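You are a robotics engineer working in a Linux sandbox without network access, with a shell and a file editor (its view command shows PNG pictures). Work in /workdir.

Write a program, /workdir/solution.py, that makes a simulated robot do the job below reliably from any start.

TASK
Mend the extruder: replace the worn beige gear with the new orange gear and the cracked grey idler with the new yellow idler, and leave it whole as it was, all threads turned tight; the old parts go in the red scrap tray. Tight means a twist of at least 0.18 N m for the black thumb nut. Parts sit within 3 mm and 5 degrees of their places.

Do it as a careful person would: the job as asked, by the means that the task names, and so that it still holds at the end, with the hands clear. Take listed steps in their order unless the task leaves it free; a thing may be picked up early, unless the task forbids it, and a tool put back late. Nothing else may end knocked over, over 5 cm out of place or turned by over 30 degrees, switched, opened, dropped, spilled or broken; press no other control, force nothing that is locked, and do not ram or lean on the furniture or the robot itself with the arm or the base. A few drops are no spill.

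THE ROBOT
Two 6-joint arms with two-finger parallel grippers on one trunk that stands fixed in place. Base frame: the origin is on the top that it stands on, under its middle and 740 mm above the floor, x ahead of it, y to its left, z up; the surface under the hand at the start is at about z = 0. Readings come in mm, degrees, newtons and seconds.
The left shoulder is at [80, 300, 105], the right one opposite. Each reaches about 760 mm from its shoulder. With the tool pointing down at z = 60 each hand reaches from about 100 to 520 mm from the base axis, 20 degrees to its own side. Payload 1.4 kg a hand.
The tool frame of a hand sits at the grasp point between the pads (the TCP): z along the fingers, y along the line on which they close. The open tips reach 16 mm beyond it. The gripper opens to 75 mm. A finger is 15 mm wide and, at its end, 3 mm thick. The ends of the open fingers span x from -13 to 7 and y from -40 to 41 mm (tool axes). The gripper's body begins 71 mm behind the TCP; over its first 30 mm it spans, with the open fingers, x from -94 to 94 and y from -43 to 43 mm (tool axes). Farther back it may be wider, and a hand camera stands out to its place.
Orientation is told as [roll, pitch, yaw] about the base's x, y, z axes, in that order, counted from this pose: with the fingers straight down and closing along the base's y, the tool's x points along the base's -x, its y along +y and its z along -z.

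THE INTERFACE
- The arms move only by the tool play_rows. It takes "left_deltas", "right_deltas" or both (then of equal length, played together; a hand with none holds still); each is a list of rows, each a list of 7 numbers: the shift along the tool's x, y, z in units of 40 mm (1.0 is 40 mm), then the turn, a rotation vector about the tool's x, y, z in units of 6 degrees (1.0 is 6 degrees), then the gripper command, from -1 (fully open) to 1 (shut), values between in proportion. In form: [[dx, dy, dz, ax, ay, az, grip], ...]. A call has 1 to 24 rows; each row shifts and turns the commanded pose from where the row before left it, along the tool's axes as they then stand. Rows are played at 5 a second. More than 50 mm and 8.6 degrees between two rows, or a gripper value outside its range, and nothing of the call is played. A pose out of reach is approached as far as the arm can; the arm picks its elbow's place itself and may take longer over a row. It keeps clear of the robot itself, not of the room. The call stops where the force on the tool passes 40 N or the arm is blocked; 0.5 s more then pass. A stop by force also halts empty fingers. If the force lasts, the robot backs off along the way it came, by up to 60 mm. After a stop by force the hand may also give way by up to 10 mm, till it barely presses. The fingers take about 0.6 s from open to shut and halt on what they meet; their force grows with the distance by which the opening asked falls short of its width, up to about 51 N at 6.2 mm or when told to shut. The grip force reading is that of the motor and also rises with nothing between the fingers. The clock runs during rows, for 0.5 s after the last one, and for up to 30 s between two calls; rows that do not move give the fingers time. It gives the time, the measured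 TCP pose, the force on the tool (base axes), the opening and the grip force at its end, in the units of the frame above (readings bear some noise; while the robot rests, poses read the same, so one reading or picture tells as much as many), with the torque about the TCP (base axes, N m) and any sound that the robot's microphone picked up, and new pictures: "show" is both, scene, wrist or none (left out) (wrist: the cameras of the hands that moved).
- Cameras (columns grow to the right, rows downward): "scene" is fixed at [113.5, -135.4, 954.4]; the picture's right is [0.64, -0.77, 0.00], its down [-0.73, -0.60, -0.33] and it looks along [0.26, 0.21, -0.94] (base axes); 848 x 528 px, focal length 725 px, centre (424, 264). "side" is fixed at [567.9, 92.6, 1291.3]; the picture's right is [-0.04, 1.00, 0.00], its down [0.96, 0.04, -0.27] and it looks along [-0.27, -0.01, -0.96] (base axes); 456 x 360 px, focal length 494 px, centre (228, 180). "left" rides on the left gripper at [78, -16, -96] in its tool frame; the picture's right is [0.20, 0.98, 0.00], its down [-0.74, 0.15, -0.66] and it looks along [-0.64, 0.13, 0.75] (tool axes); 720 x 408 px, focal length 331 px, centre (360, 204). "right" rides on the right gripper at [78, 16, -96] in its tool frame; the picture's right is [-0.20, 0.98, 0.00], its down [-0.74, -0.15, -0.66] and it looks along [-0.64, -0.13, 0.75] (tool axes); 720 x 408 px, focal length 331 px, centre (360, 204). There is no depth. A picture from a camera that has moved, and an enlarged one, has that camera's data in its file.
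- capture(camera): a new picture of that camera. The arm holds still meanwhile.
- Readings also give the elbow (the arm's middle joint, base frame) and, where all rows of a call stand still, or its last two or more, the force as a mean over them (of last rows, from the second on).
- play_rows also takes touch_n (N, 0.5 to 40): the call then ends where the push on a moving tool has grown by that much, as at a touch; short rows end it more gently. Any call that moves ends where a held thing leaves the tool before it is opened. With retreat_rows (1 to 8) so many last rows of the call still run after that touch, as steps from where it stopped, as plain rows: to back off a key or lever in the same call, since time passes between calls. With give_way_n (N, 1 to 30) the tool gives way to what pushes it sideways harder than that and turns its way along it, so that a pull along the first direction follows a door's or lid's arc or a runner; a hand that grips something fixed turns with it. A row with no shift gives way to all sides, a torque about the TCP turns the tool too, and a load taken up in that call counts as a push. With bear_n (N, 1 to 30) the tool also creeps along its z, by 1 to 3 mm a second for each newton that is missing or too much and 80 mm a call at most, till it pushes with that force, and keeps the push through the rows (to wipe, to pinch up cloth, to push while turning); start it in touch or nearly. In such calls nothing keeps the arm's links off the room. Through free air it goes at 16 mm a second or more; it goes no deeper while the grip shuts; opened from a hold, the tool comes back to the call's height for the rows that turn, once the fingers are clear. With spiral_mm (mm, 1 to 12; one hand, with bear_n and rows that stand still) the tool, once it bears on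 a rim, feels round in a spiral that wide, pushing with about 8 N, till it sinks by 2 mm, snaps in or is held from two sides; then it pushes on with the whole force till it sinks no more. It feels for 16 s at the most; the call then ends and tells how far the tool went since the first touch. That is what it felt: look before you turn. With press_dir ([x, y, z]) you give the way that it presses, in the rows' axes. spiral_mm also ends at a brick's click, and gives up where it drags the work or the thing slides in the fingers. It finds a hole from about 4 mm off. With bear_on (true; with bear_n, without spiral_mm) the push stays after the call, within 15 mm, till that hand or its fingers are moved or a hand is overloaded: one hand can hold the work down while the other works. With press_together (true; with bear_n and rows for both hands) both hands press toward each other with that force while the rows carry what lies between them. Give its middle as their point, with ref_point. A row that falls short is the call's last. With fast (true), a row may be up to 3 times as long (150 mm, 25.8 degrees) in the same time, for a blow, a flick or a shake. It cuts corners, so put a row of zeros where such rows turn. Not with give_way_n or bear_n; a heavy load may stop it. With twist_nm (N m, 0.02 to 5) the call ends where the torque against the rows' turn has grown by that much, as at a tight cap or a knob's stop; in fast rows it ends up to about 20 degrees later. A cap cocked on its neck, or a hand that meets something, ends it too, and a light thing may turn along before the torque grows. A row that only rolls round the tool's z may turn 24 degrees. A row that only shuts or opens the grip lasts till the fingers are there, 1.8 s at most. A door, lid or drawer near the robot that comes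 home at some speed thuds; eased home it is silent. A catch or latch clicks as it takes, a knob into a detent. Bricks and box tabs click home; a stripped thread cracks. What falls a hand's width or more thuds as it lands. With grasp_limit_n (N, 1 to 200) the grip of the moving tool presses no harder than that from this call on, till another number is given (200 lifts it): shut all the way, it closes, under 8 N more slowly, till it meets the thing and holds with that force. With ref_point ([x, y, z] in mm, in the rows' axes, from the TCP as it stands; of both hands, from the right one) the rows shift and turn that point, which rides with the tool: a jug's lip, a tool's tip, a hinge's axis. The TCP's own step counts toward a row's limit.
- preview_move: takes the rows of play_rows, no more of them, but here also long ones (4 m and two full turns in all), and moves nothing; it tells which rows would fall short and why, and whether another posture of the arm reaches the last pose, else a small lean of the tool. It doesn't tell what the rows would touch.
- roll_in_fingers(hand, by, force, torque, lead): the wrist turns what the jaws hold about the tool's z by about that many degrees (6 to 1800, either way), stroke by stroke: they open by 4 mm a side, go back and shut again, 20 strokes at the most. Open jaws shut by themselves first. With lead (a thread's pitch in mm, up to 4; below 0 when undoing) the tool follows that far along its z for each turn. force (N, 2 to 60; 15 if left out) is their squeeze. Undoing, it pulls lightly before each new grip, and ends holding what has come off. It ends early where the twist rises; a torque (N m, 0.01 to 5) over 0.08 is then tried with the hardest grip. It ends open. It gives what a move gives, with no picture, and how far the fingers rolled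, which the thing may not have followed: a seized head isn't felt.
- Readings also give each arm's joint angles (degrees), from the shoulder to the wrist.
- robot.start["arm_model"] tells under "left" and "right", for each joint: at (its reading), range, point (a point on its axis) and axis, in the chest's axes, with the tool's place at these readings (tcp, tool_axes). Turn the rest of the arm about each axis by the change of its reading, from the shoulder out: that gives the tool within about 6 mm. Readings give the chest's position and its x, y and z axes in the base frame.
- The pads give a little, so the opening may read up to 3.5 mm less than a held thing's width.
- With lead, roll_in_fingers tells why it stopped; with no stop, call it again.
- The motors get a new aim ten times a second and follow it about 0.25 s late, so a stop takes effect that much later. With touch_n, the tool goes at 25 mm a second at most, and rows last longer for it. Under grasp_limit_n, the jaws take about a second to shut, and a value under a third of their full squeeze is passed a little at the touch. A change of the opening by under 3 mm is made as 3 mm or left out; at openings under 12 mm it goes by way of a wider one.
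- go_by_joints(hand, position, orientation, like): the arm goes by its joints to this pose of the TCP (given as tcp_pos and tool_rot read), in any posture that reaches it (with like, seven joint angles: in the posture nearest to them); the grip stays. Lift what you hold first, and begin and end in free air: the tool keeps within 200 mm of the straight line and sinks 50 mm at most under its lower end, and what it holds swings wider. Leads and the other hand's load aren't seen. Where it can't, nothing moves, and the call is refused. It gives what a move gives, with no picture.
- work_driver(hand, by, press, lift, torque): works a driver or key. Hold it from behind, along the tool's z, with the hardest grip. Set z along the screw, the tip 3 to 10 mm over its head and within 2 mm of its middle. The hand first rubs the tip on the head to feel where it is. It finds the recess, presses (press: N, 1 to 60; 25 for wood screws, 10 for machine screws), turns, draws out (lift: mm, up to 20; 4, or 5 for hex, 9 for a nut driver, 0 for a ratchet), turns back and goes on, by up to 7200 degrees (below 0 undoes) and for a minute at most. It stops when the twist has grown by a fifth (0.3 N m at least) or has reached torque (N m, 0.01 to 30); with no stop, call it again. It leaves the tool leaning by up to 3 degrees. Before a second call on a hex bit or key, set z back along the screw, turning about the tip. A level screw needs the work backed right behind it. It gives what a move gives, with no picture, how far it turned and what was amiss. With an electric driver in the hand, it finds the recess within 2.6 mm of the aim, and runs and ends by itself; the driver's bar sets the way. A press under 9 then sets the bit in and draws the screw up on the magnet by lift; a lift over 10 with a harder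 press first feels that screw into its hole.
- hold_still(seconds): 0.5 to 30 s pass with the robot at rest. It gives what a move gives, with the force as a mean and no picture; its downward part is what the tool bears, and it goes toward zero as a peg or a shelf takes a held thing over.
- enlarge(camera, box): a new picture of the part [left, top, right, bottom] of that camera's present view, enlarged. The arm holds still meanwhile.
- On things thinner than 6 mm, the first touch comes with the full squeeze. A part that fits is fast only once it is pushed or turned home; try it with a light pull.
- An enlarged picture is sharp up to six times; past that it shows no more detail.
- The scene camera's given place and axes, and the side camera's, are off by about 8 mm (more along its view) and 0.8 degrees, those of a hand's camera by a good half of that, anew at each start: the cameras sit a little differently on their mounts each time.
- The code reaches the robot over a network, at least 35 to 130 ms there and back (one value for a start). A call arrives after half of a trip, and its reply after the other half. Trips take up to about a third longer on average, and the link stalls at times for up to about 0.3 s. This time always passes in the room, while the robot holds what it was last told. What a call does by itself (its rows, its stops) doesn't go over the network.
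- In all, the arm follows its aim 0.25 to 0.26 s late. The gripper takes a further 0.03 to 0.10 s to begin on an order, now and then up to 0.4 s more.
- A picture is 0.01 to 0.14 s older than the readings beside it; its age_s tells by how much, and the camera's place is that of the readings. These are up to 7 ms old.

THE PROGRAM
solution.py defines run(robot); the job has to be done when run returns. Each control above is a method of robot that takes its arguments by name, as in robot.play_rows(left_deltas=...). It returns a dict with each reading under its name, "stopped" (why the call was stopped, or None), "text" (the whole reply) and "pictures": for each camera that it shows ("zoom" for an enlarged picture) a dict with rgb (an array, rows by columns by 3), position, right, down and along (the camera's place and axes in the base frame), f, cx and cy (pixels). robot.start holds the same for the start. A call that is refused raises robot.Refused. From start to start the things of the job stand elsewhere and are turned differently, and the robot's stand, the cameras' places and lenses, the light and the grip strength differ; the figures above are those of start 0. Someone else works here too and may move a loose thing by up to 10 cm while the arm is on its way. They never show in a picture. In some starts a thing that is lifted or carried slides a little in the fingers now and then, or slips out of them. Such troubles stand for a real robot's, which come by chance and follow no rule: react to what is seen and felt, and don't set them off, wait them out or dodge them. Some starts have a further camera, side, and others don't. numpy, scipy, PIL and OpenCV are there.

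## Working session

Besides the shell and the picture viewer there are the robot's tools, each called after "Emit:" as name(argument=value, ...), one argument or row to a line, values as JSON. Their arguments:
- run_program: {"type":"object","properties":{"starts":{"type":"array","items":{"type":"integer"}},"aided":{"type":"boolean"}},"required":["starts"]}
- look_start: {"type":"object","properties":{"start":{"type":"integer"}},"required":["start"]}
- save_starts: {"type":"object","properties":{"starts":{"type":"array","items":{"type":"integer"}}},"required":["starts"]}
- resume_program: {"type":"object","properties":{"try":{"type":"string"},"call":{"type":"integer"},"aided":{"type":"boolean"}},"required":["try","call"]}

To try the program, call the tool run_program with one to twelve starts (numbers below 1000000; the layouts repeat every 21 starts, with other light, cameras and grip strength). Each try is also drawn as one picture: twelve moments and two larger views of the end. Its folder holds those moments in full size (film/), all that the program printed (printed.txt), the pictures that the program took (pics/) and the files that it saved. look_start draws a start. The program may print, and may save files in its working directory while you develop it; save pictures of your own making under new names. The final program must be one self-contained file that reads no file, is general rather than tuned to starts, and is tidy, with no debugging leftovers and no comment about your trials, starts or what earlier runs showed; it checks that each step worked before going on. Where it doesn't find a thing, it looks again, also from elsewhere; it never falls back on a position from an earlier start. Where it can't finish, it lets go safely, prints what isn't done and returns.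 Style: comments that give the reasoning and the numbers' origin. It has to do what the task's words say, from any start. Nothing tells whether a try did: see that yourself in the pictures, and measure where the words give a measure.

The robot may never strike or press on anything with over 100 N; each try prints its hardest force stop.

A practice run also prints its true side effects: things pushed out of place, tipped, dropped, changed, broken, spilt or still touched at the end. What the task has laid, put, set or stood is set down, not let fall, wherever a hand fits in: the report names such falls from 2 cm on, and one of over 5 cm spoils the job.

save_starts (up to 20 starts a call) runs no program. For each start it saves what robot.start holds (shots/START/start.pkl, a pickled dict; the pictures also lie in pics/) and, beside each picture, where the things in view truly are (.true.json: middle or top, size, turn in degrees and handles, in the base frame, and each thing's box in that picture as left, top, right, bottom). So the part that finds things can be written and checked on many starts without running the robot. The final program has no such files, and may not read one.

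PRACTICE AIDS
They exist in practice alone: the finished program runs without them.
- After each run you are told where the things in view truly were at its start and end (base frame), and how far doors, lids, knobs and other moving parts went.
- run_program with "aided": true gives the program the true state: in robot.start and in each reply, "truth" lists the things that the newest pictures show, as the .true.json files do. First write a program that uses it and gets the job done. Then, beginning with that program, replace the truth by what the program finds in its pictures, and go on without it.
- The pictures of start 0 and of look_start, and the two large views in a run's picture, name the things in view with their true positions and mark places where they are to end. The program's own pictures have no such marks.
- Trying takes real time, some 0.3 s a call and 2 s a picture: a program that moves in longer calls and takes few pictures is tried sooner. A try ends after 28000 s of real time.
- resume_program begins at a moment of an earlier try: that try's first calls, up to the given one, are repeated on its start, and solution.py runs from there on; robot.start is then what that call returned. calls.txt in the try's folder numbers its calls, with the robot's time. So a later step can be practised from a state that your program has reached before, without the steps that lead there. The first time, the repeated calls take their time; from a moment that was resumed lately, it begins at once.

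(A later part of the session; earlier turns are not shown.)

```bash
cd /workdir && wc -l src/*.py
```

```text
   284 src/arm.py
   330 src/bench.py
    90 src/dbg.py
    10 src/exp.py
    81 src/geo.py
     6 src/head.py
   729 src/job.py
    81 src/parts.py
   236 src/see.py
   123 src/shapes.py
  1970 total
```

```bash
cd /workdir && cat src/job.py
```

```text
from bench import *  # DEV


# ------------------------------------------------------------------------------------------------
# Handling: finding, taking, laying down and fitting one part
# ------------------------------------------------------------------------------------------------

# Joints 2 to 6 for looking round, with the camera 320 mm up; the others show what the first hides.
SURVEYS = [(-20, 100, 85, 105, -60), (-10, 90, 85, 105, -75), (-30, 110, 85, 105, -60)]
HOVER = 25.0   # over a grasp, the fingertips are then at least 12 mm above the part
SLACK = 16.0   # the fingers open this much wider than the part


class Handler:
    def __init__(self, robot):
        self.robot, self.arm = robot, Arm(robot)
        self.bench = Bench(robot, self.arm)
        self.surveys = 0
        self.failed = []   # poses of the tool that led to trouble, so that the next try is made another way

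    # --- choosing poses

    def clearance(self, T, opening, but):
        """The least gap between the hand at T and what stands on the bench, other than the part `but`."""
        bench = self.bench
        shape = whole_hand(opening)
        hand = apply(T, shape.points[::5])
        # The leaflets lean back by 27 degrees; 20 are counted on.
        gaps = [bench.from_map(bench.leaflets, hand - np.outer(hand[:, 2], 0.36 * X)) - 5,
                np.linalg.norm(hand[:, :2], axis=1) - np.interp(hand[:, 2], (50, 120), (60, 35)),   # the robot's mast
                np.linalg.norm((hand - self.arm.chain.base)[:, :2], axis=1) - 50]                   # the arm's foot
        things = [(bench.assembly(but), bench.extruder), (TRAY_WALLS, bench.tray.pose)]
        things += [(part.shape, part.pose) for part in bench.parts if part is not but]
        for thing, at in things:
            if at is not None and np.linalg.norm((at - T)[:2, 3]) < 260:
                gaps += [thing.distance(apply(inv(at), hand)), shape.distance(apply(inv(T) @ at, thing.points[::2]))]
        return min(gap.min() for gap in gaps)

    def strain(self, T, opening, but=None):
        """A cost for being near the joints' limits or near other things; inf where it can't be done."""
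        arm = self.arm
        margin = min(arm.chain.margin(arm.joints_for(raised(T, h))) for h in (0, np.clip(125 - T[2, 3], 0, HOVER)))
        if margin < 2:
            return np.inf
        gap = self.clearance(T, opening, but)
        return np.inf if gap < -3 else max(0, 8 - margin) + max(0, 12 - gap) * 0.7

    def cheapest(self, options, but=None, low=True):
        """Of options (cost, tool pose, opening, ...), the one of least cost and strain, or None.
        Only a low hand can meet the robot's body."""
        best, least = None, np.inf
        for option in sorted(options, key=lambda o: o[0]):
            if option[0] >= least:
                break
            total = option[0] + self.strain(option[1], option[2], but)
            total += 5 * sum(np.abs(nudge_between(T, option[1])).max() < 20 for T in self.failed)
            if total < least and low:
                total += self.arm.nearness_to_body(option[1])
            if total < least:
                best, least = option, total
        return best

    def seat_for(self, part, in_hand, width):
        """The pose in the extruder in which the arm can seat a part held like this, or None."""
        # The tool may lean by 20 degrees, and it must push near the holes.
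        if tilt_of(in_hand) < 160 or np.linalg.norm(apply(inv(in_hand), 16 * Z)[:2]) > 42:
            return None
        # A round part may be turned, a gear by whole teeth.
        seats = [part.seat @ spin(k * TOOTH) for k in ((0, 8, -8, 17) if part.is_round else (0,))]
        choice = self.cheapest([(4 * k, self.bench.extruder @ seat @ inv(in_hand), round(width + SLACK), seat)
                                for k, seat in enumerate(seats)], part, low=False)
        return choice and choice[3]

    def over_stud(self, tips, wrist):
        """The tool on the stud's axis, with the fingertips at that height and the last joint near that angle."""
        extruder = self.bench.extruder
        return extruder @ grasp(0, tips, self.arm.chain.bearing(extruder[:3, 3]) + wrist - yaw_of(extruder))

    # --- finding things

    def look_from(self, T):
        arm = self.arm
        arm.travel(T)
        if not arm.holding and arm.opening < OPEN - 3:
            arm.set_opening(OPEN)
        arm.settle(T)

    def survey(self):
        arm, posture = self.arm, SURVEYS[self.surveys % len(SURVEYS)]
        self.surveys += 1
        arm.swing(np.array([arm.aim[0], *posture]))
        if not arm.holding:
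            arm.set_opening(3)   # shut, the fingers hide least
        looks = []
        for bearing in np.linspace(-75, 75, 6) * (1 if arm.aim[0] < 0 else -1):
            arm.play([np.array([bearing, *posture])], rest=2)
            looks.append(self.bench.look())
        return looks

    def best_sight(self, looks, part):
        QUIET[0] = True  # DEV
        score, look, fit = max(((s, look, fit) for look in looks for s, fit in [self.bench.detect(look, part)]),
                               key=lambda found: found[0])
        QUIET[0] = False  # DEV
        say('sight', part and part.name, score, fit and fit.pose[:3, 3], fit and np.r_[yaw_of(fit.pose), tilt_of(fit.pose)])  # DEV
        return (look, fit) if score > 0.4 else (None, None)

    def take_stock(self):
        """Finds the extruder, the tray and the spares, and calibrates the camera and the arm."""
        arm = self.arm
        bench = self.bench = Bench(self.robot, arm)
        arm.error[:] = 0
        arm.play([np.array([0, 0, 85, 84, 90, 0])])   # back from the leaflet, which may stand close
        arm.set_opening(OPEN)
        for bearing in (0, -30, 30):
            arm.play([np.array([bearing, *SURVEYS[0]])], rest=2)
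            if bench.calibrate_camera():
                break
        looks = []
        for _ in SURVEYS:
            looks += self.survey()
            look, fit = self.best_sight(looks, None)
            if fit:
                break
        else:
            raise Trouble('the extruder was not found')
        bench.learn(look, fit)
        for other in looks:
            if other is not look:
                bench.see_extruder(other, (8, 8, 8, 2, 2, 2))
        bench.draw_map(looks)
        # Near sights with the wrist turned different ways tell the joints' errors apart.
        sights = 0
        for wrist in (80, 0, -80):
            T = self.over_stud(115, wrist)
            if self.strain(T, OPEN) < np.inf:
                self.look_from(T)
                sights += bench.see_extruder(bench.look(), (8, 8, 8, 2, 2, 2)) is not None
        if not sights:
            raise Trouble('what looked like the extruder does not from near by')
        bench.draw_map(looks)
        for part in (bench.tray, bench.new_gear, bench.new_idler):
            fit = self.best_sight(looks, part)[1]
            part.pose = fit and fit.pose

    def look_down_on(self, spot, turn):
        """A look from over a spot of the table, or from beside it, with all that is held well above everything.
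        The wrist turns by about that much for it."""
        arm, options = self.arm, []
        inward = unit(self.bench.extruder[:3, 3] - spot)
        for yaw, aside in product(range(0, 360, 30), (0, 50, 90)):
            with suppress(Trouble):
                q = arm.reach(pose((spot + aside * inward) * [1, 1, 0]) @ grasp(0, 130 if arm.holding else 118, yaw))
                q[3] = min(q[3], arm.chain.high[3] - 4)
                options.append((abs(abs(q[5] - arm.aim[5]) - turn) / 90 + aside / 6, arm.tool_at(q), OPEN))
        choice = self.cheapest(options)
        if choice is None:
            return None
        self.look_from(choice[1])
        return self.bench.look()

    def find_near(self, part):
        """Looks where a loose thing is thought to be, if need be again and from the other side."""
        bench = self.bench
        for turn in (0, 180):
            look = self.look_down_on(apply(part.pose, part.shape.middle), turn)
            score, fit = bench.detect(look, part, near=True) if look else (0, None)
            say('down on', part.name, score, fit and fit.pose[:3, 3], fit and np.r_[yaw_of(fit.pose), tilt_of(fit.pose)])  # DEV
            if score > 0.4:
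                if part.tumbled:
                    look = bench.look(apply(fit.pose, part.shape.points))
                    fit = bench.fit_loose(look, part, fit.pose, [3, 3, 4, 5, 5, 3])
                    say('down on, closer', fit.quality, fit.pose[:3, 3], tilt_of(fit.pose))  # DEV
                part.pose = lying_flat(fit.pose, 7)
                return True
        part.not_at.append(part.pose[:3, 3])
        part.pose = None
        return False

    def find(self, part):
        """A loose thing may have been moved since it was seen; if it isn't near, the bench is searched."""
        for searches_left in range(len(SURVEYS), -1, -1):
            if part.pose is not None and self.find_near(part):
                return
            if searches_left:
                fit = self.best_sight(self.survey(), part)[1]
                part.pose = fit and fit.pose
        raise Trouble(f'the {part.name} was not found')

    def inspect(self, part):
        """A close look at a part's seat: the extruder's pose, and the part's (None if it isn't there)."""
        bench = self.bench
        look = bench.look(apply(bench.extruder @ part.seat, part.shape.points))
        extruder = bench.see_extruder(look)
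        if extruder is None:
            raise Trouble('the extruder does not look as it should')
        found = bench.see_seated(look, part, extruder)
        say('  seated', part.name, found is not None and nudge_between(extruder @ part.seat, found))  # DEV
        return extruder, found

    # --- taking a part

    def hover_over_seated(self, part):
        """Over a part on the extruder. Gives the tool's pose for the grasp, the grasp and its width."""
        arm, bench = self.arm, self.bench
        seat = bench.extruder @ part.seat
        options = [(3 * cost, seat @ G, width + SLACK, G, width) for G, width, cost in part.grasps]
        choice = self.cheapest(options, part, low=False)
        if choice is None:
            raise Trouble(f'the {part.name} is out of reach')
        _, T, _, G, width = choice
        arm.travel(raised(T, HOVER))
        arm.set_opening(width + SLACK)
        arm.settle_within(raised(T, HOVER), 2.5)
        extruder, found = self.inspect(part)
        if found is None:
            bench.stack.remove(part)
            raise Trouble(f'the {part.name} is not on its seat')
        if part is bench.old_gear:   # turned like this one, the new gear will mesh with the pinion
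            bench.new_gear.seat = part.seat @ spin(yaw_of(inv(extruder @ part.seat) @ found))
        return raised(extruder @ part.seat @ G, max(part.height(extruder, found), 0)), G, width

    def grasps_of(self, part):
        """Options for grasping a loose part as it lies, with the tool tipped about the fingers' closing line."""
        floor = apply(part.pose, part.shape.points)[:, 2].min()
        for (upright, width, cost), lean in product(part.grasps, np.arange(-180, 180, 7.5)):
            G, hand = nudged(upright, lean * np.eye(6)[4], 12 * Z), whole_hand(width + SLACK).points
            poses = [part.pose @ spin(yaw) for yaw in (range(0, 360, 15) if part.is_round else (0,))]
            poses = [at for at in poses if tilt_of(at @ G) > 130]
            if not poses:
                continue
            # The fingers stop up to 4 mm short, so as to keep over the part's own flange and over the table.
            G = G @ pose(min(part.shape.distance(apply(G, hand)).min() - 1.2, 0) * Z)
            if part.shape.distance(apply(G, hand)).min() < 0.5:
                continue
            # A grasp that doesn't do for the seat costs a detour: the part is laid down and taken anew.
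            if part in self.bench.whole:
                cost += abs(lean) / 3
                if self.seat_for(part, inv(G), width) is None:
                    cost += 5 + min((rest for rest, *_ in self.ways_to_lie(part, inv(G), width)), default=180) / 2
            for at in poses:
                short = max(floor + 1.2 - apply(at @ G, hand)[:, 2].min(), 0)
                T = at @ G @ pose(short / (at @ G)[2, 2] * Z)
                away = abs(yaw_of(T @ inv(self.arm.tool)))
                if short < 4:
                    yield (cost + (180 - tilt_of(T)) / 6 + short / 2 + part.is_round * away / 90,
                           T, width + SLACK, inv(at) @ T, width)

    def hover_over_loose(self, part):
        """Over a loose part, once a close look has shown it where the hand expects it."""
        arm, bench = self.arm, self.bench
        self.find(part)
        back, failed, planned_for = pose((0, 0, -HOVER)), self.failed, None
        for slack in (3, 3, 3, 4, 5, 6):
            if planned_for is None or np.abs(nudge_between(planned_for, part.pose)).max() > 10:
                self.failed = failed
                choice = self.cheapest(self.grasps_of(part), part)
                if choice is None:
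                    raise Trouble(f'there is no room to grasp the {part.name}')
                _, T, _, G, width = choice
                say('grasp', part.name, choice[0], G[:3, 3], 'lean', 180 - tilt_of(G), 'tool', 180 - tilt_of(T))  # DEV
                self.failed = failed + [T]             # it counts as failed until the part is in hand
                part.pose = planned_for = T @ inv(G)   # a round part's yaw is taken to suit the grasp
                arm.travel(T @ back)
                arm.set_opening(width + SLACK)
            arm.settle_within(part.pose @ G @ back, 1.5, 3)
            look = bench.look(apply(part.pose, part.shape.points))
            fit = bench.fit_loose(look, part, part.pose, [4, 4, 4, 4, 4, 0.01 if part.is_round else 4])
            if fit.quality < 0.45 or fit.match < 0.6:
                part.not_at.append(part.pose[:3, 3])
                break
            part.pose, before = lying_flat(fit.pose, 5), part.pose
            if np.abs(nudge_between(before @ G, part.pose @ G)).max() < slack:
                return part.pose @ G, G, width
        raise Trouble(f'the {part.name} is not where it was')

    def take(self, part):
        arm = self.arm
        seated = part in self.bench.stack
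        T, G, width = self.hover_over_seated(part) if seated else self.hover_over_loose(part)
        arm.settle(T @ pose((0, 0, -HOVER)), onward=HOVER * T[:3, 2])
        short = -nudge_between(T, arm.tool)[2]
        if short > 9:
            arm.play([arm.q])
            raise Trouble(f'the fingers do not get down to the {part.name}')
        if short > 1.5:
            arm.shift(min(short, 5) * T[:3, 2])
        say('  grasp miss', short, nudge_between(T, arm.tool))  # DEV
        arm.set_opening(0)
        say('  width', arm.opening)  # DEV
< truncated lines 291-404 >
...nd), 'tool', 180 - tilt_of(choice[1]), len(options))  # DEV
        return choice[1]

    def lay_aside(self):
        arm, bench = self.arm, self.bench
        for _ in range(3):
            T = self.free_spot()
            arm.travel(raised(T, max(arm.TRAVEL_HEIGHT - T[2, 3], 125)))
            look = bench.look()
            if bench.is_bare(look, apply(T @ bench.in_hand, bench.held.shape.points)):
                break
            say('  not bare')  # DEV
            bench.draw_map([look])   # something was put there meanwhile
        if tilt_of(T @ bench.in_hand) > 80:
            bench.held.overturned.append(T @ bench.in_hand)
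        self.set_down(T)

    def scrap(self):
        """Into the tray: the idler at its far end, the gear at its near end."""
        arm, bench, part = self.arm, self.bench, self.bench.held
        self.find(bench.tray)
        tray = levelled(bench.tray.pose)
        tray[2, 3] = 0
        bench.tray.pose = tray = tray @ spin(180 * (tray[:3, 0] @ (tray[:3, 3] - arm.chain.base) < 0))
        things = [(TRAY_WALLS, tray)] + [(p.shape, p.pose) for p in bench.parts if p.pose is not None]
        ways = sorted(self.ways_to_lie(part, bench.in_hand, arm.opening), key=lambda way: way[1])[:3]
        options = []
        for (_, cost, lying, _), x, y, yaw in product(ways, range(-48, 49, 8), (-8, 0, 8), range(-180, 180, 30)):
            at = tray @ pose((x, y, TRAY_FLOOR)) @ spin(yaw) @ lying
            gap = min(shape.distance(apply(inv(its) @ at, part.shape.points[::4])).min() for shape, its in things)
            cost += abs(x - (-44 if part.is_round else 26)) / 5 + abs(yaw) / 120 + max(10 - gap, 0) / 2
            options.append((cost, at @ inv(bench.in_hand), round(arm.opening + SLACK)))
        choice = self.cheapest(options, part)
        if choice is None:
            raise Trouble(f'the {part.name} can not be brought into the tray')
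        self.set_down(choice[1])
        fit = bench.fit(bench.look(apply(part.pose, part.shape.points)), part, part.pose, [3, 3, 3, 2, 2, 3])
        if fit.quality > 0.3:
            part.pose = fit.pose
        self.find(bench.tray)   # it may have been moved meanwhile
        say('  scrapped', fit.quality, apply(inv(bench.tray.pose) @ part.pose, part.shape.middle))  # DEV

    # --- fitting a part

    def line_up(self, seat, height):
        """Hovers over the seat till the camera shows the held part in line, to within the 0.8 mm that the chamfers
        of pins and holes take up. Gives the tool's pose when seated."""
        arm, bench = self.arm, self.bench
        T = bench.extruder @ seat @ inv(bench.in_hand)
        arm.travel(raised(T, height))
        for slack in (1.5, 0.6, 0.6, 0.6, 0.9):
            arm.settle_within(raised(T, height), slack)
            look = self.look_at_held()
            extruder = bench.see_extruder(look, (2, 2, 2, 0.6, 0.6, 0.6)) if self.check_hold(look) else None
            if extruder is None:
                raise Trouble(f'the {bench.held.name} can not be lined up with its seat')
            T = extruder @ seat @ inv(bench.in_hand)
            if arm.is_at(raised(T, height), 0.8):
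                break
        return T

    def push_down(self, T, height, end):
        """Lowers the tool from that height over T till it is held up by about 8 N; the soft joints push with
        about 1 N for each millimetre that the tool stays behind. Gives the height left, and how far it is behind."""
        arm = self.arm
        while True:
            step = np.clip(height - end + 9, 4, 8)
            arm.shift(-step * Z, 2)
            height -= step
            left = arm.tool[2, 3] - T[2, 3]
            say('  push', height, left, nudge_between(T, arm.tool), arm.reply['left_force'])  # DEV
            if left - height > 9 or height < end - 12:
                return left, left - height

    def put_on(self, seat):
        """Brings the held part down over the stud or the pins."""
        arm, part, end = self.arm, self.bench.held, self.bench.held.stands
        # A gear that stands on the pinion's teeth is tried a third of a tooth either way.
        for turn in (0, 0, 1, -1, 0, 1, -1):
            T = self.line_up(seat @ spin(turn * TOOTH / 3 if part.toothed else 0), part.entry + 6)
            left, pressed = self.push_down(T, part.entry + 6, end)
            if left < end + 2.5:
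                arm.shift((pressed - 3) * Z)
                return
            arm.shift((pressed + part.entry + 8 - left) * Z, 3)
        raise Trouble(f'the {part.name} does not go on')

    def install(self, seat):
        bench, part = self.bench, self.bench.held
        self.put_on(seat)
        self.let_go()
        bench.stack.append(part)
        extruder, found = self.inspect(part)
        if found is None or part.sits_wrong(extruder, found):
            part.astray = True
            raise Trouble(f'the {part.name} does not sit as it should')


# ------------------------------------------------------------------------------------------------
# The job
# ------------------------------------------------------------------------------------------------

class Job(Handler):
    STROKE = 220.0     # the wrist can turn through 236 degrees
    NUT_TIPS = 93.0    # the fingertips then hold 8 mm of the nut's rim and pass 5 mm over the cover
    OFF_NUT = 44.0     # an opening that clears the nut by 9 mm a side and stays inside the idler's pins
    TIGHT = 0.5        # N m as read. The wrist's friction is about 0.1 of it, which leaves twice the 0.18 asked for

    def __init__(self, robot):
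        super().__init__(robot)
        self.stocked = self.tight = False

    # --- the nut

    def tips(self):
        return apply(inv(self.bench.extruder) @ self.arm.tool, 16 * Z)[2]

    def has_nut(self):
        """It is 25.4 mm across, less what the pads give."""
        return 21 < self.arm.opening < 28

    def nut_height(self, wrist):
        """Goes over the stud and sees how high the nut stands over its seat."""
        arm, bench = self.arm, self.bench
        T = self.over_stud(self.NUT_TIPS + HOVER, wrist)
        if np.abs(nudge_between(T, arm.tool)).max() > 20:
            arm.travel(T)
        arm.set_opening(self.OFF_NUT)
        arm.settle_within(T, 2.5)
        extruder, found = self.inspect(bench.nut)
        if found is None:
            bench.stack.remove(bench.nut)
            raise Trouble('the thumb nut is not on the stud')
        return bench.nut.height(extruder, found)

    def grip_nut(self, height, wrist):
        """Takes the nut from 12 mm higher up, where the hand can turn freely."""
        arm = self.arm
        arm.renew_aim()
        tips = self.NUT_TIPS + 0.7 * max(height, 0)
        arm.settle(self.over_stud(tips + 12, wrist), onward=-12 * Z)
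        if self.tips() < self.NUT_TIPS - 2:
            arm.shift(6 * Z, 2)
        say('  at nut', height, nudge_between(self.over_stud(tips, wrist), arm.tool))  # DEV
        arm.set_opening(0)
        if not self.has_nut():
            raise Trouble('the fingers did not close on the thumb nut')

    def pull_off_nut(self):
        """Pulls till the nut follows or 10 N are read; the joints' friction takes up to 5 N and 12 mm of the pull."""
        arm, before = self.arm, self.tips()
        for step in (18, 4, 4, 4):
            arm.shift(step * Z)
            say('  pull', step, before, self.tips(), arm.reply['left_force'], arm.opening)  # DEV
            if self.tips() - before > 5:
                self.lift(self.bench.nut, grasp(0, 3, -90))
                return True
            if arm.reply['left_force'][2] < -10:
                break
        arm.set_opening(self.OFF_NUT)
        return False

    def unscrew(self):
        """Stroke by stroke, each with a pull to feel whether the nut has come off."""
        arm, half = self.arm, self.STROKE / 2
        self.tight = False
        height = self.nut_height(-half)
        if height > THREAD - 1.5:   # a nut that sits in the thread's very beginning lifts off, but doesn't turn back
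            self.grip_nut(height, -half)
            if self.pull_off_nut():
                return
        while height < THREAD + 3:
            self.grip_nut(height, -half)
            arm.roll(self.STROKE)
            if self.pull_off_nut():
                return
            height += PITCH * self.STROKE / 360
            arm.roll(-self.STROKE, 22)
        raise Trouble('the thumb nut does not come off')

    def screw_down(self):
        """Stroke by stroke till the twist rises, then on in steps of 3 degrees, each worth 0.05 N m."""
        arm, half = self.arm, self.STROKE / 2
        height = self.nut_height(half)
        for _ in range(int((max(height, 0) + 2) / PITCH * 360 / self.STROKE) + 1):
            self.grip_nut(height, half)
            if height > 3:
                arm.shift(-5 * Z)   # a light push, so that the thread takes
            start = arm.aim[5]
            if arm.roll(-self.STROKE, 10, twist_nm=0.2):
                # The pads rock over the nut's ridges, so the twist may dip for some steps.
                for _ in range(min(15, int((arm.aim[5] - arm.chain.low[5] - 4) / 3))):
                    arm.roll(-3, 1.5)
                    say('  wind', arm.q[5], arm.reply['left_ft_torque'][2], self.tips(), arm.opening)  # DEV
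                    if arm.reply['left_ft_torque'][2] > self.TIGHT:
                        return self.check_tight()
            turned = start - arm.aim[5]
            height -= PITCH * turned / 360
            arm.set_opening(self.OFF_NUT)
            arm.play([arm.reach(self.over_stud(self.NUT_TIPS + 12, half - turned))])
            arm.roll(turned, 22)
        raise Trouble('the thumb nut does not get tight')

    def check_tight(self):
        """The twist counts if the fingers had the nut alone and it is down on the cover."""
        arm = self.arm
        on_nut = self.has_nut() and self.tips() > self.NUT_TIPS - 4
        arm.roll(3)   # takes the wind-up out of the wrist
        arm.set_opening(self.OFF_NUT)
        arm.shift(HOVER * Z)
        height = self.nut_height(np.clip(arm.aim[5], -100, 100))
        if not -2.5 < height < 2:
            self.bench.nut.astray = True
            raise Trouble('the thumb nut has jammed on the thread or is upside down')
        self.tight = on_nut

    # --- what comes next

    def in_tray(self, part):
        """Its middle is at least 7 mm inside the walls, and no higher than when it lies on the other part."""
        tray = self.bench.tray.pose
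        if tray is None or part.pose is None:
            return False
        return (np.abs(apply(inv(tray) @ part.pose, part.shape.middle)) < [70, 36, 35]).all()

    def left_to_do(self):
        bench = self.bench
        jobs = [f'the {part.name} is not in the scrap tray' for part in bench.old if not self.in_tray(part)]
        jobs += [f'the {part.name} is not fitted' for k, part in enumerate(bench.whole)
                 if bench.stack[:k + 1] != bench.whole[:k + 1] or part.astray]
        return jobs + ['the thumb nut is not tight'] * (not self.tight)

    def step(self):
        """Does the one thing that comes next as matters stand."""
        bench = self.bench
        stack, held = bench.stack, bench.held
        in_order = stack == bench.whole[:len(stack)] and not any(part.astray for part in stack)
        wanted = bench.whole[len(stack)] if in_order and len(stack) < len(bench.whole) else None
        if not self.stocked:
            self.take_stock()
            self.stocked = True
        elif held in bench.old:
            self.scrap()
        elif held and held is wanted and (seat := self.seat_for(held, bench.in_hand, self.arm.opening)) is not None:
            self.install(seat)
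        elif held:
            self.lay_aside()
        elif bench.fallen:
            self.trace_fallen(bench.fallen.pop())
        elif not in_order:
            top = stack[-1]
            self.unscrew() if top is bench.nut else self.take(top)
            top.astray = False
        elif wanted:
            self.take(wanted)
        elif not self.tight:
            self.screw_down()
        else:
            self.take(next(part for part in bench.old if not self.in_tray(part)))

    def trace_fallen(self, part):
        """A part that has slipped out may have dropped onto its seat. Anywhere else it is taken up at once."""
        bench = self.bench
        if part.pose is not None and np.linalg.norm((part.pose - bench.extruder @ part.seat)[:2, 3]) < 15:
            self.look_from(self.over_stud(115, -60))
            extruder, found = self.inspect(part)
            if found is not None:
                bench.stack.append(part)
                bench.fallen.clear()
                part.pose, part.astray = None, part.sits_wrong(extruder, found)
                return
        self.take(part)

    def recover(self):
        """After trouble: the hand goes up, open unless it holds a part."""
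        arm, bench = self.arm, self.bench
        if bench.held and not arm.holding:
            part, bench.held = bench.held, None
            part.pose, part.tumbled = levelled(arm.tool @ bench.in_hand), True
            part.pose[2, 3] = 0
            bench.fallen = [part] * 3
        if not arm.holding and arm.grip > 0.9:
            arm.set_opening(arm.opening + SLACK)
        arm.rise()

    def attempt(self, *actions):
        """Tells whether the actions went through. A picture that can't be worked out is trouble like any other."""
        try:
            for action in actions:
                action()
            return True
        except (Trouble, self.robot.Refused, ArithmeticError, ValueError) as trouble:
            print('Trouble:', trouble)
            say('TROUBLE', trouble, '' if isinstance(trouble, Trouble) else __import__('traceback').format_exc())  # DEV
            return False

    def mend(self):
        """Steps on till all is done, or till twelve troubles have come with no new state of things between them."""
        states, troubles, well = set(), 0, True
        for _ in range(120):   # the job as such takes 20 steps
            state = (*self.bench.stack, *self.left_to_do())
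            if state not in states:
                states.add(state)
                troubles = 0
            if not self.left_to_do() or troubles >= 12:
                return
            well = self.attempt(self.step) if well else self.attempt(self.recover, self.step)
            troubles += not well
            checkpoint(self)  # DEV

    def retire(self):
        """Leaves the hand empty and clear of everything."""
        if self.bench.held:
            self.lay_aside()
        self.arm.swing(np.array([self.arm.aim[0], *SURVEYS[0]]))


def run(robot):
    job = Job(robot)
    job = restore(job)  # DEV
    job.mend()
    for _ in range(3):
        if job.attempt(job.recover, job.retire):
            break
    left = job.left_to_do()
    print('Not done: ' + '; '.join(left) if left else 'Done.')
```

```bash
cd /workdir && sed -n 288,410p src/job.py
```

```text
        say('  grasp miss', short, nudge_between(T, arm.tool))  # DEV
        arm.set_opening(0)
        say('  width', arm.opening)  # DEV
        # The pads give by up to 3.5 mm; a fallen part may be caught a little askew.
        if not width - 5 < arm.opening < width + (7 if part.tumbled else 3):
            raise Trouble(f'the fingers did not close on the {part.name}')
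        self.failed.clear()
        self.lift(part, G)

    def lift(self, part, G):
        arm, bench = self.arm, self.bench
        arm.holding, bench.held, bench.in_hand, bench.fallen = True, part, inv(G), []
        if part in bench.stack:
            bench.stack.remove(part)
            part.pose = bench.extruder @ part.seat
            arm.shift((part.entry + 8) * Z, 3)
        else:
            arm.shift(25 * Z)
        arm.rise()
        part.pose = None
        self.check_hold(self.look_at_held())

    def look_at_held(self):
        return self.bench.look(apply(self.arm.tool @ self.bench.in_hand, self.bench.held.shape.points))

    def check_hold(self, look):
        """How the part sits in the fingers. They centre and square it, but it can slide and swivel between them."""
        bench, part = self.bench, self.bench.held
        across = np.abs(bench.in_hand[1, :3])
        tool, best = self.arm.tool_at(look.q), None
        for slide, widen in ((0, 1), (6, 1), (12, 1), (0, 2.5), (8, 2.5)):
            spread = np.r_[widen * (4 - 3.2 * across), widen * (1.2 + 5 * across)]
            spread[5] *= 0.001 if part.is_round else 1
            fit = bench.fit_loose(look, part, raised(tool @ bench.in_hand, -slide), spread)
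            best = fit if best is None or fit.quality > best.quality else best
            if best.quality > 0.58:
                break
        if best.quality > 0.4:
            bench.in_hand = inv(tool) @ best.pose
        say('  in hand', part.name, best.quality, bench.in_hand[:3, 3], turn_of(bench.in_hand @ part.grasps[0][0]))  # DEV
        return best.quality > 0.4

    # --- laying a part down

    def let_go(self):
        arm = self.arm
        arm.holding, self.bench.held = False, None
        arm.set_opening(arm.opening + SLACK)
        arm.shift(-HOVER * arm.tool[:3, 2])

    def set_down(self, T):
        """Lowers the held part till it stands, with the tool near T, and lets go."""
        arm, bench, part = self.arm, self.bench, self.bench.held
        arm.travel(raised(T, 8))
        arm.settle(raised(T, 8), onward=-10 * Z)
        for _ in range(4):
            # Friction alone keeps the tool up to 5 mm over its aim; more shows that the part stands.
            behind = (arm.tool - arm.tool_at(arm.aim - arm.lag))[2, 3]
            say('  set down', behind, arm.tool[2, 3] - T[2, 3])  # DEV
            if behind > 5.5:
                break
            arm.shift(-4 * Z, 2)
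        arm.shift(max(behind - 2, 0) * Z)
        part.pose, part.tumbled = lying_flat(arm.tool @ bench.in_hand, 40), tilt_of(T @ bench.in_hand) > 5
        self.let_go()

    @staticmethod
    def ways_to_lie(part, in_hand, width):
        """Poses on the table's origin in which a part held like this can be let go with the hand clear of the table:
        (the tilt at which it comes to rest, the cost of its toppling and the tool's leaning, pose, hand)."""
        for tilt, (rest, (least, most)) in product(np.arange(-175, 181, 5), part.rests.items()):
            lying = pose(R=rotvec(tilt * in_hand[1, :3])) @ pose(-part.shape.middle)
            lean = 180 - tilt_of(lying @ inv(in_hand))
            # On edge, the idler and the cover stand on their long straight side.
            steady = part.is_round or not 45 < abs(tilt) < 135 or lying[2, 1] < -0.5
            if least <= abs(tilt) <= most and steady and lean < 75:
                lying = raised(lying, -apply(lying, part.shape.points)[:, 2].min())
                hand = apply(lying @ inv(in_hand), whole_hand(round(width + SLACK)).points)
                if hand[:, 2].min() > -3:
                    yield rest, abs(abs(tilt) - rest) / 4 + lean / 8, lying, hand

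    def free_spot(self):
        """The tool's pose for laying the held part on bare mat, as near upright and as it will be seated as may be."""
        arm, bench, part = self.arm, self.bench, self.bench.held
        room = bench.room
        for other in bench.parts:
            if other.pose is not None:
                away = (bench.cells - apply(other.pose, other.shape.middle))[..., :2]
                room = np.minimum(room, np.linalg.norm(away, axis=-1) - other.radius)
        spots = bench.cells[::3, ::3][room[::3, ::3] > 10]
        # Nearer the mast, or farther out, the hand couldn't come at the part from all sides.
        spots = spots[(np.linalg.norm(spots, axis=1) > 135) & (np.linalg.norm(spots - arm.chain.base, axis=1) < 430)]
        # Best are spots near the extruder, in front of the robot and at the arm's middle reach.
        out = np.linalg.norm(spots - arm.chain.base, axis=1)
        costs = np.linalg.norm(spots - bench.extruder[:3, 3], axis=1) / 100 + 3 * (spots[:, 0] < 40)
        costs += np.interp(out, (150, 230, 280, 460), (6, 0.5, 0, 3))
        # The wrist must also reach the grasp that does for the seat, as that is how it will be taken up.
        later = min(part.grasps, key=lambda g: self.seat_for(part, inv(g[0]), g[1]) is None)[0]
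        options = []
        ways = [(rest / 2 + cost, *way) for rest, cost, *way in self.ways_to_lie(part, bench.in_hand, arm.opening)]
        for (cost, lying, hand), yaw in product(sorted(ways, key=lambda way: way[0])[:5], range(-180, 180, 20)):
            # The part needs room, also to topple, and so does what there is of the hand under 25 mm.
            points, turn = apply(lying, part.shape.points[::5]), spin(yaw_of(bench.extruder) + yaw)
            outline = np.r_[points, points - np.outer(points[:, 2], lying[:3, 2]), hand[hand[:, 2] < 25][::3]]
            spare = bench.from_map(room, spots[:, None] + apply(turn, outline)).min(axis=1)
            T = turn @ lying @ inv(bench.in_hand)
            wrist = 0 if part.is_round else np.abs(arm.chain.wrist(turn @ lying @ later, spots))
            totals = costs + cost + abs(yaw) / 180 + np.maximum(30 - spare, 0) / 6 + np.clip(wrist - 95, 0, 40) / 3
            for at in part.overturned:   # another place or turn may give the hand the room to right it
                totals += 4 * (abs(yaw_of(turn @ lying @ inv(at))) < 50)
                totals += 4 * (np.linalg.norm(spots - at[:3, 3], axis=1) < 80)
            options += [(total, pose(spot) @ T, round(arm.opening + SLACK))
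                        for spot, total in zip(spots[spare > 6], totals[spare > 6])]
        choice = self.cheapest(options, part)
        if choice is None:
            raise Trouble(f'there is no room to lay the {part.name} down')
        say('aside', part.name, choice[0], (choice[1] @ bench.in_hand)[:3, 3], yaw_of(choice[1] @ bench.in_hand), 'tilt', tilt_of(choice[1] @ bench.in_hand), 'tool', 180 - tilt_of(choice[1]), len(options))  # DEV
        return choice[1]

    def lay_aside(self):
        arm, bench = self.arm, self.bench
        for _ in range(3):
            T = self.free_spot()
```

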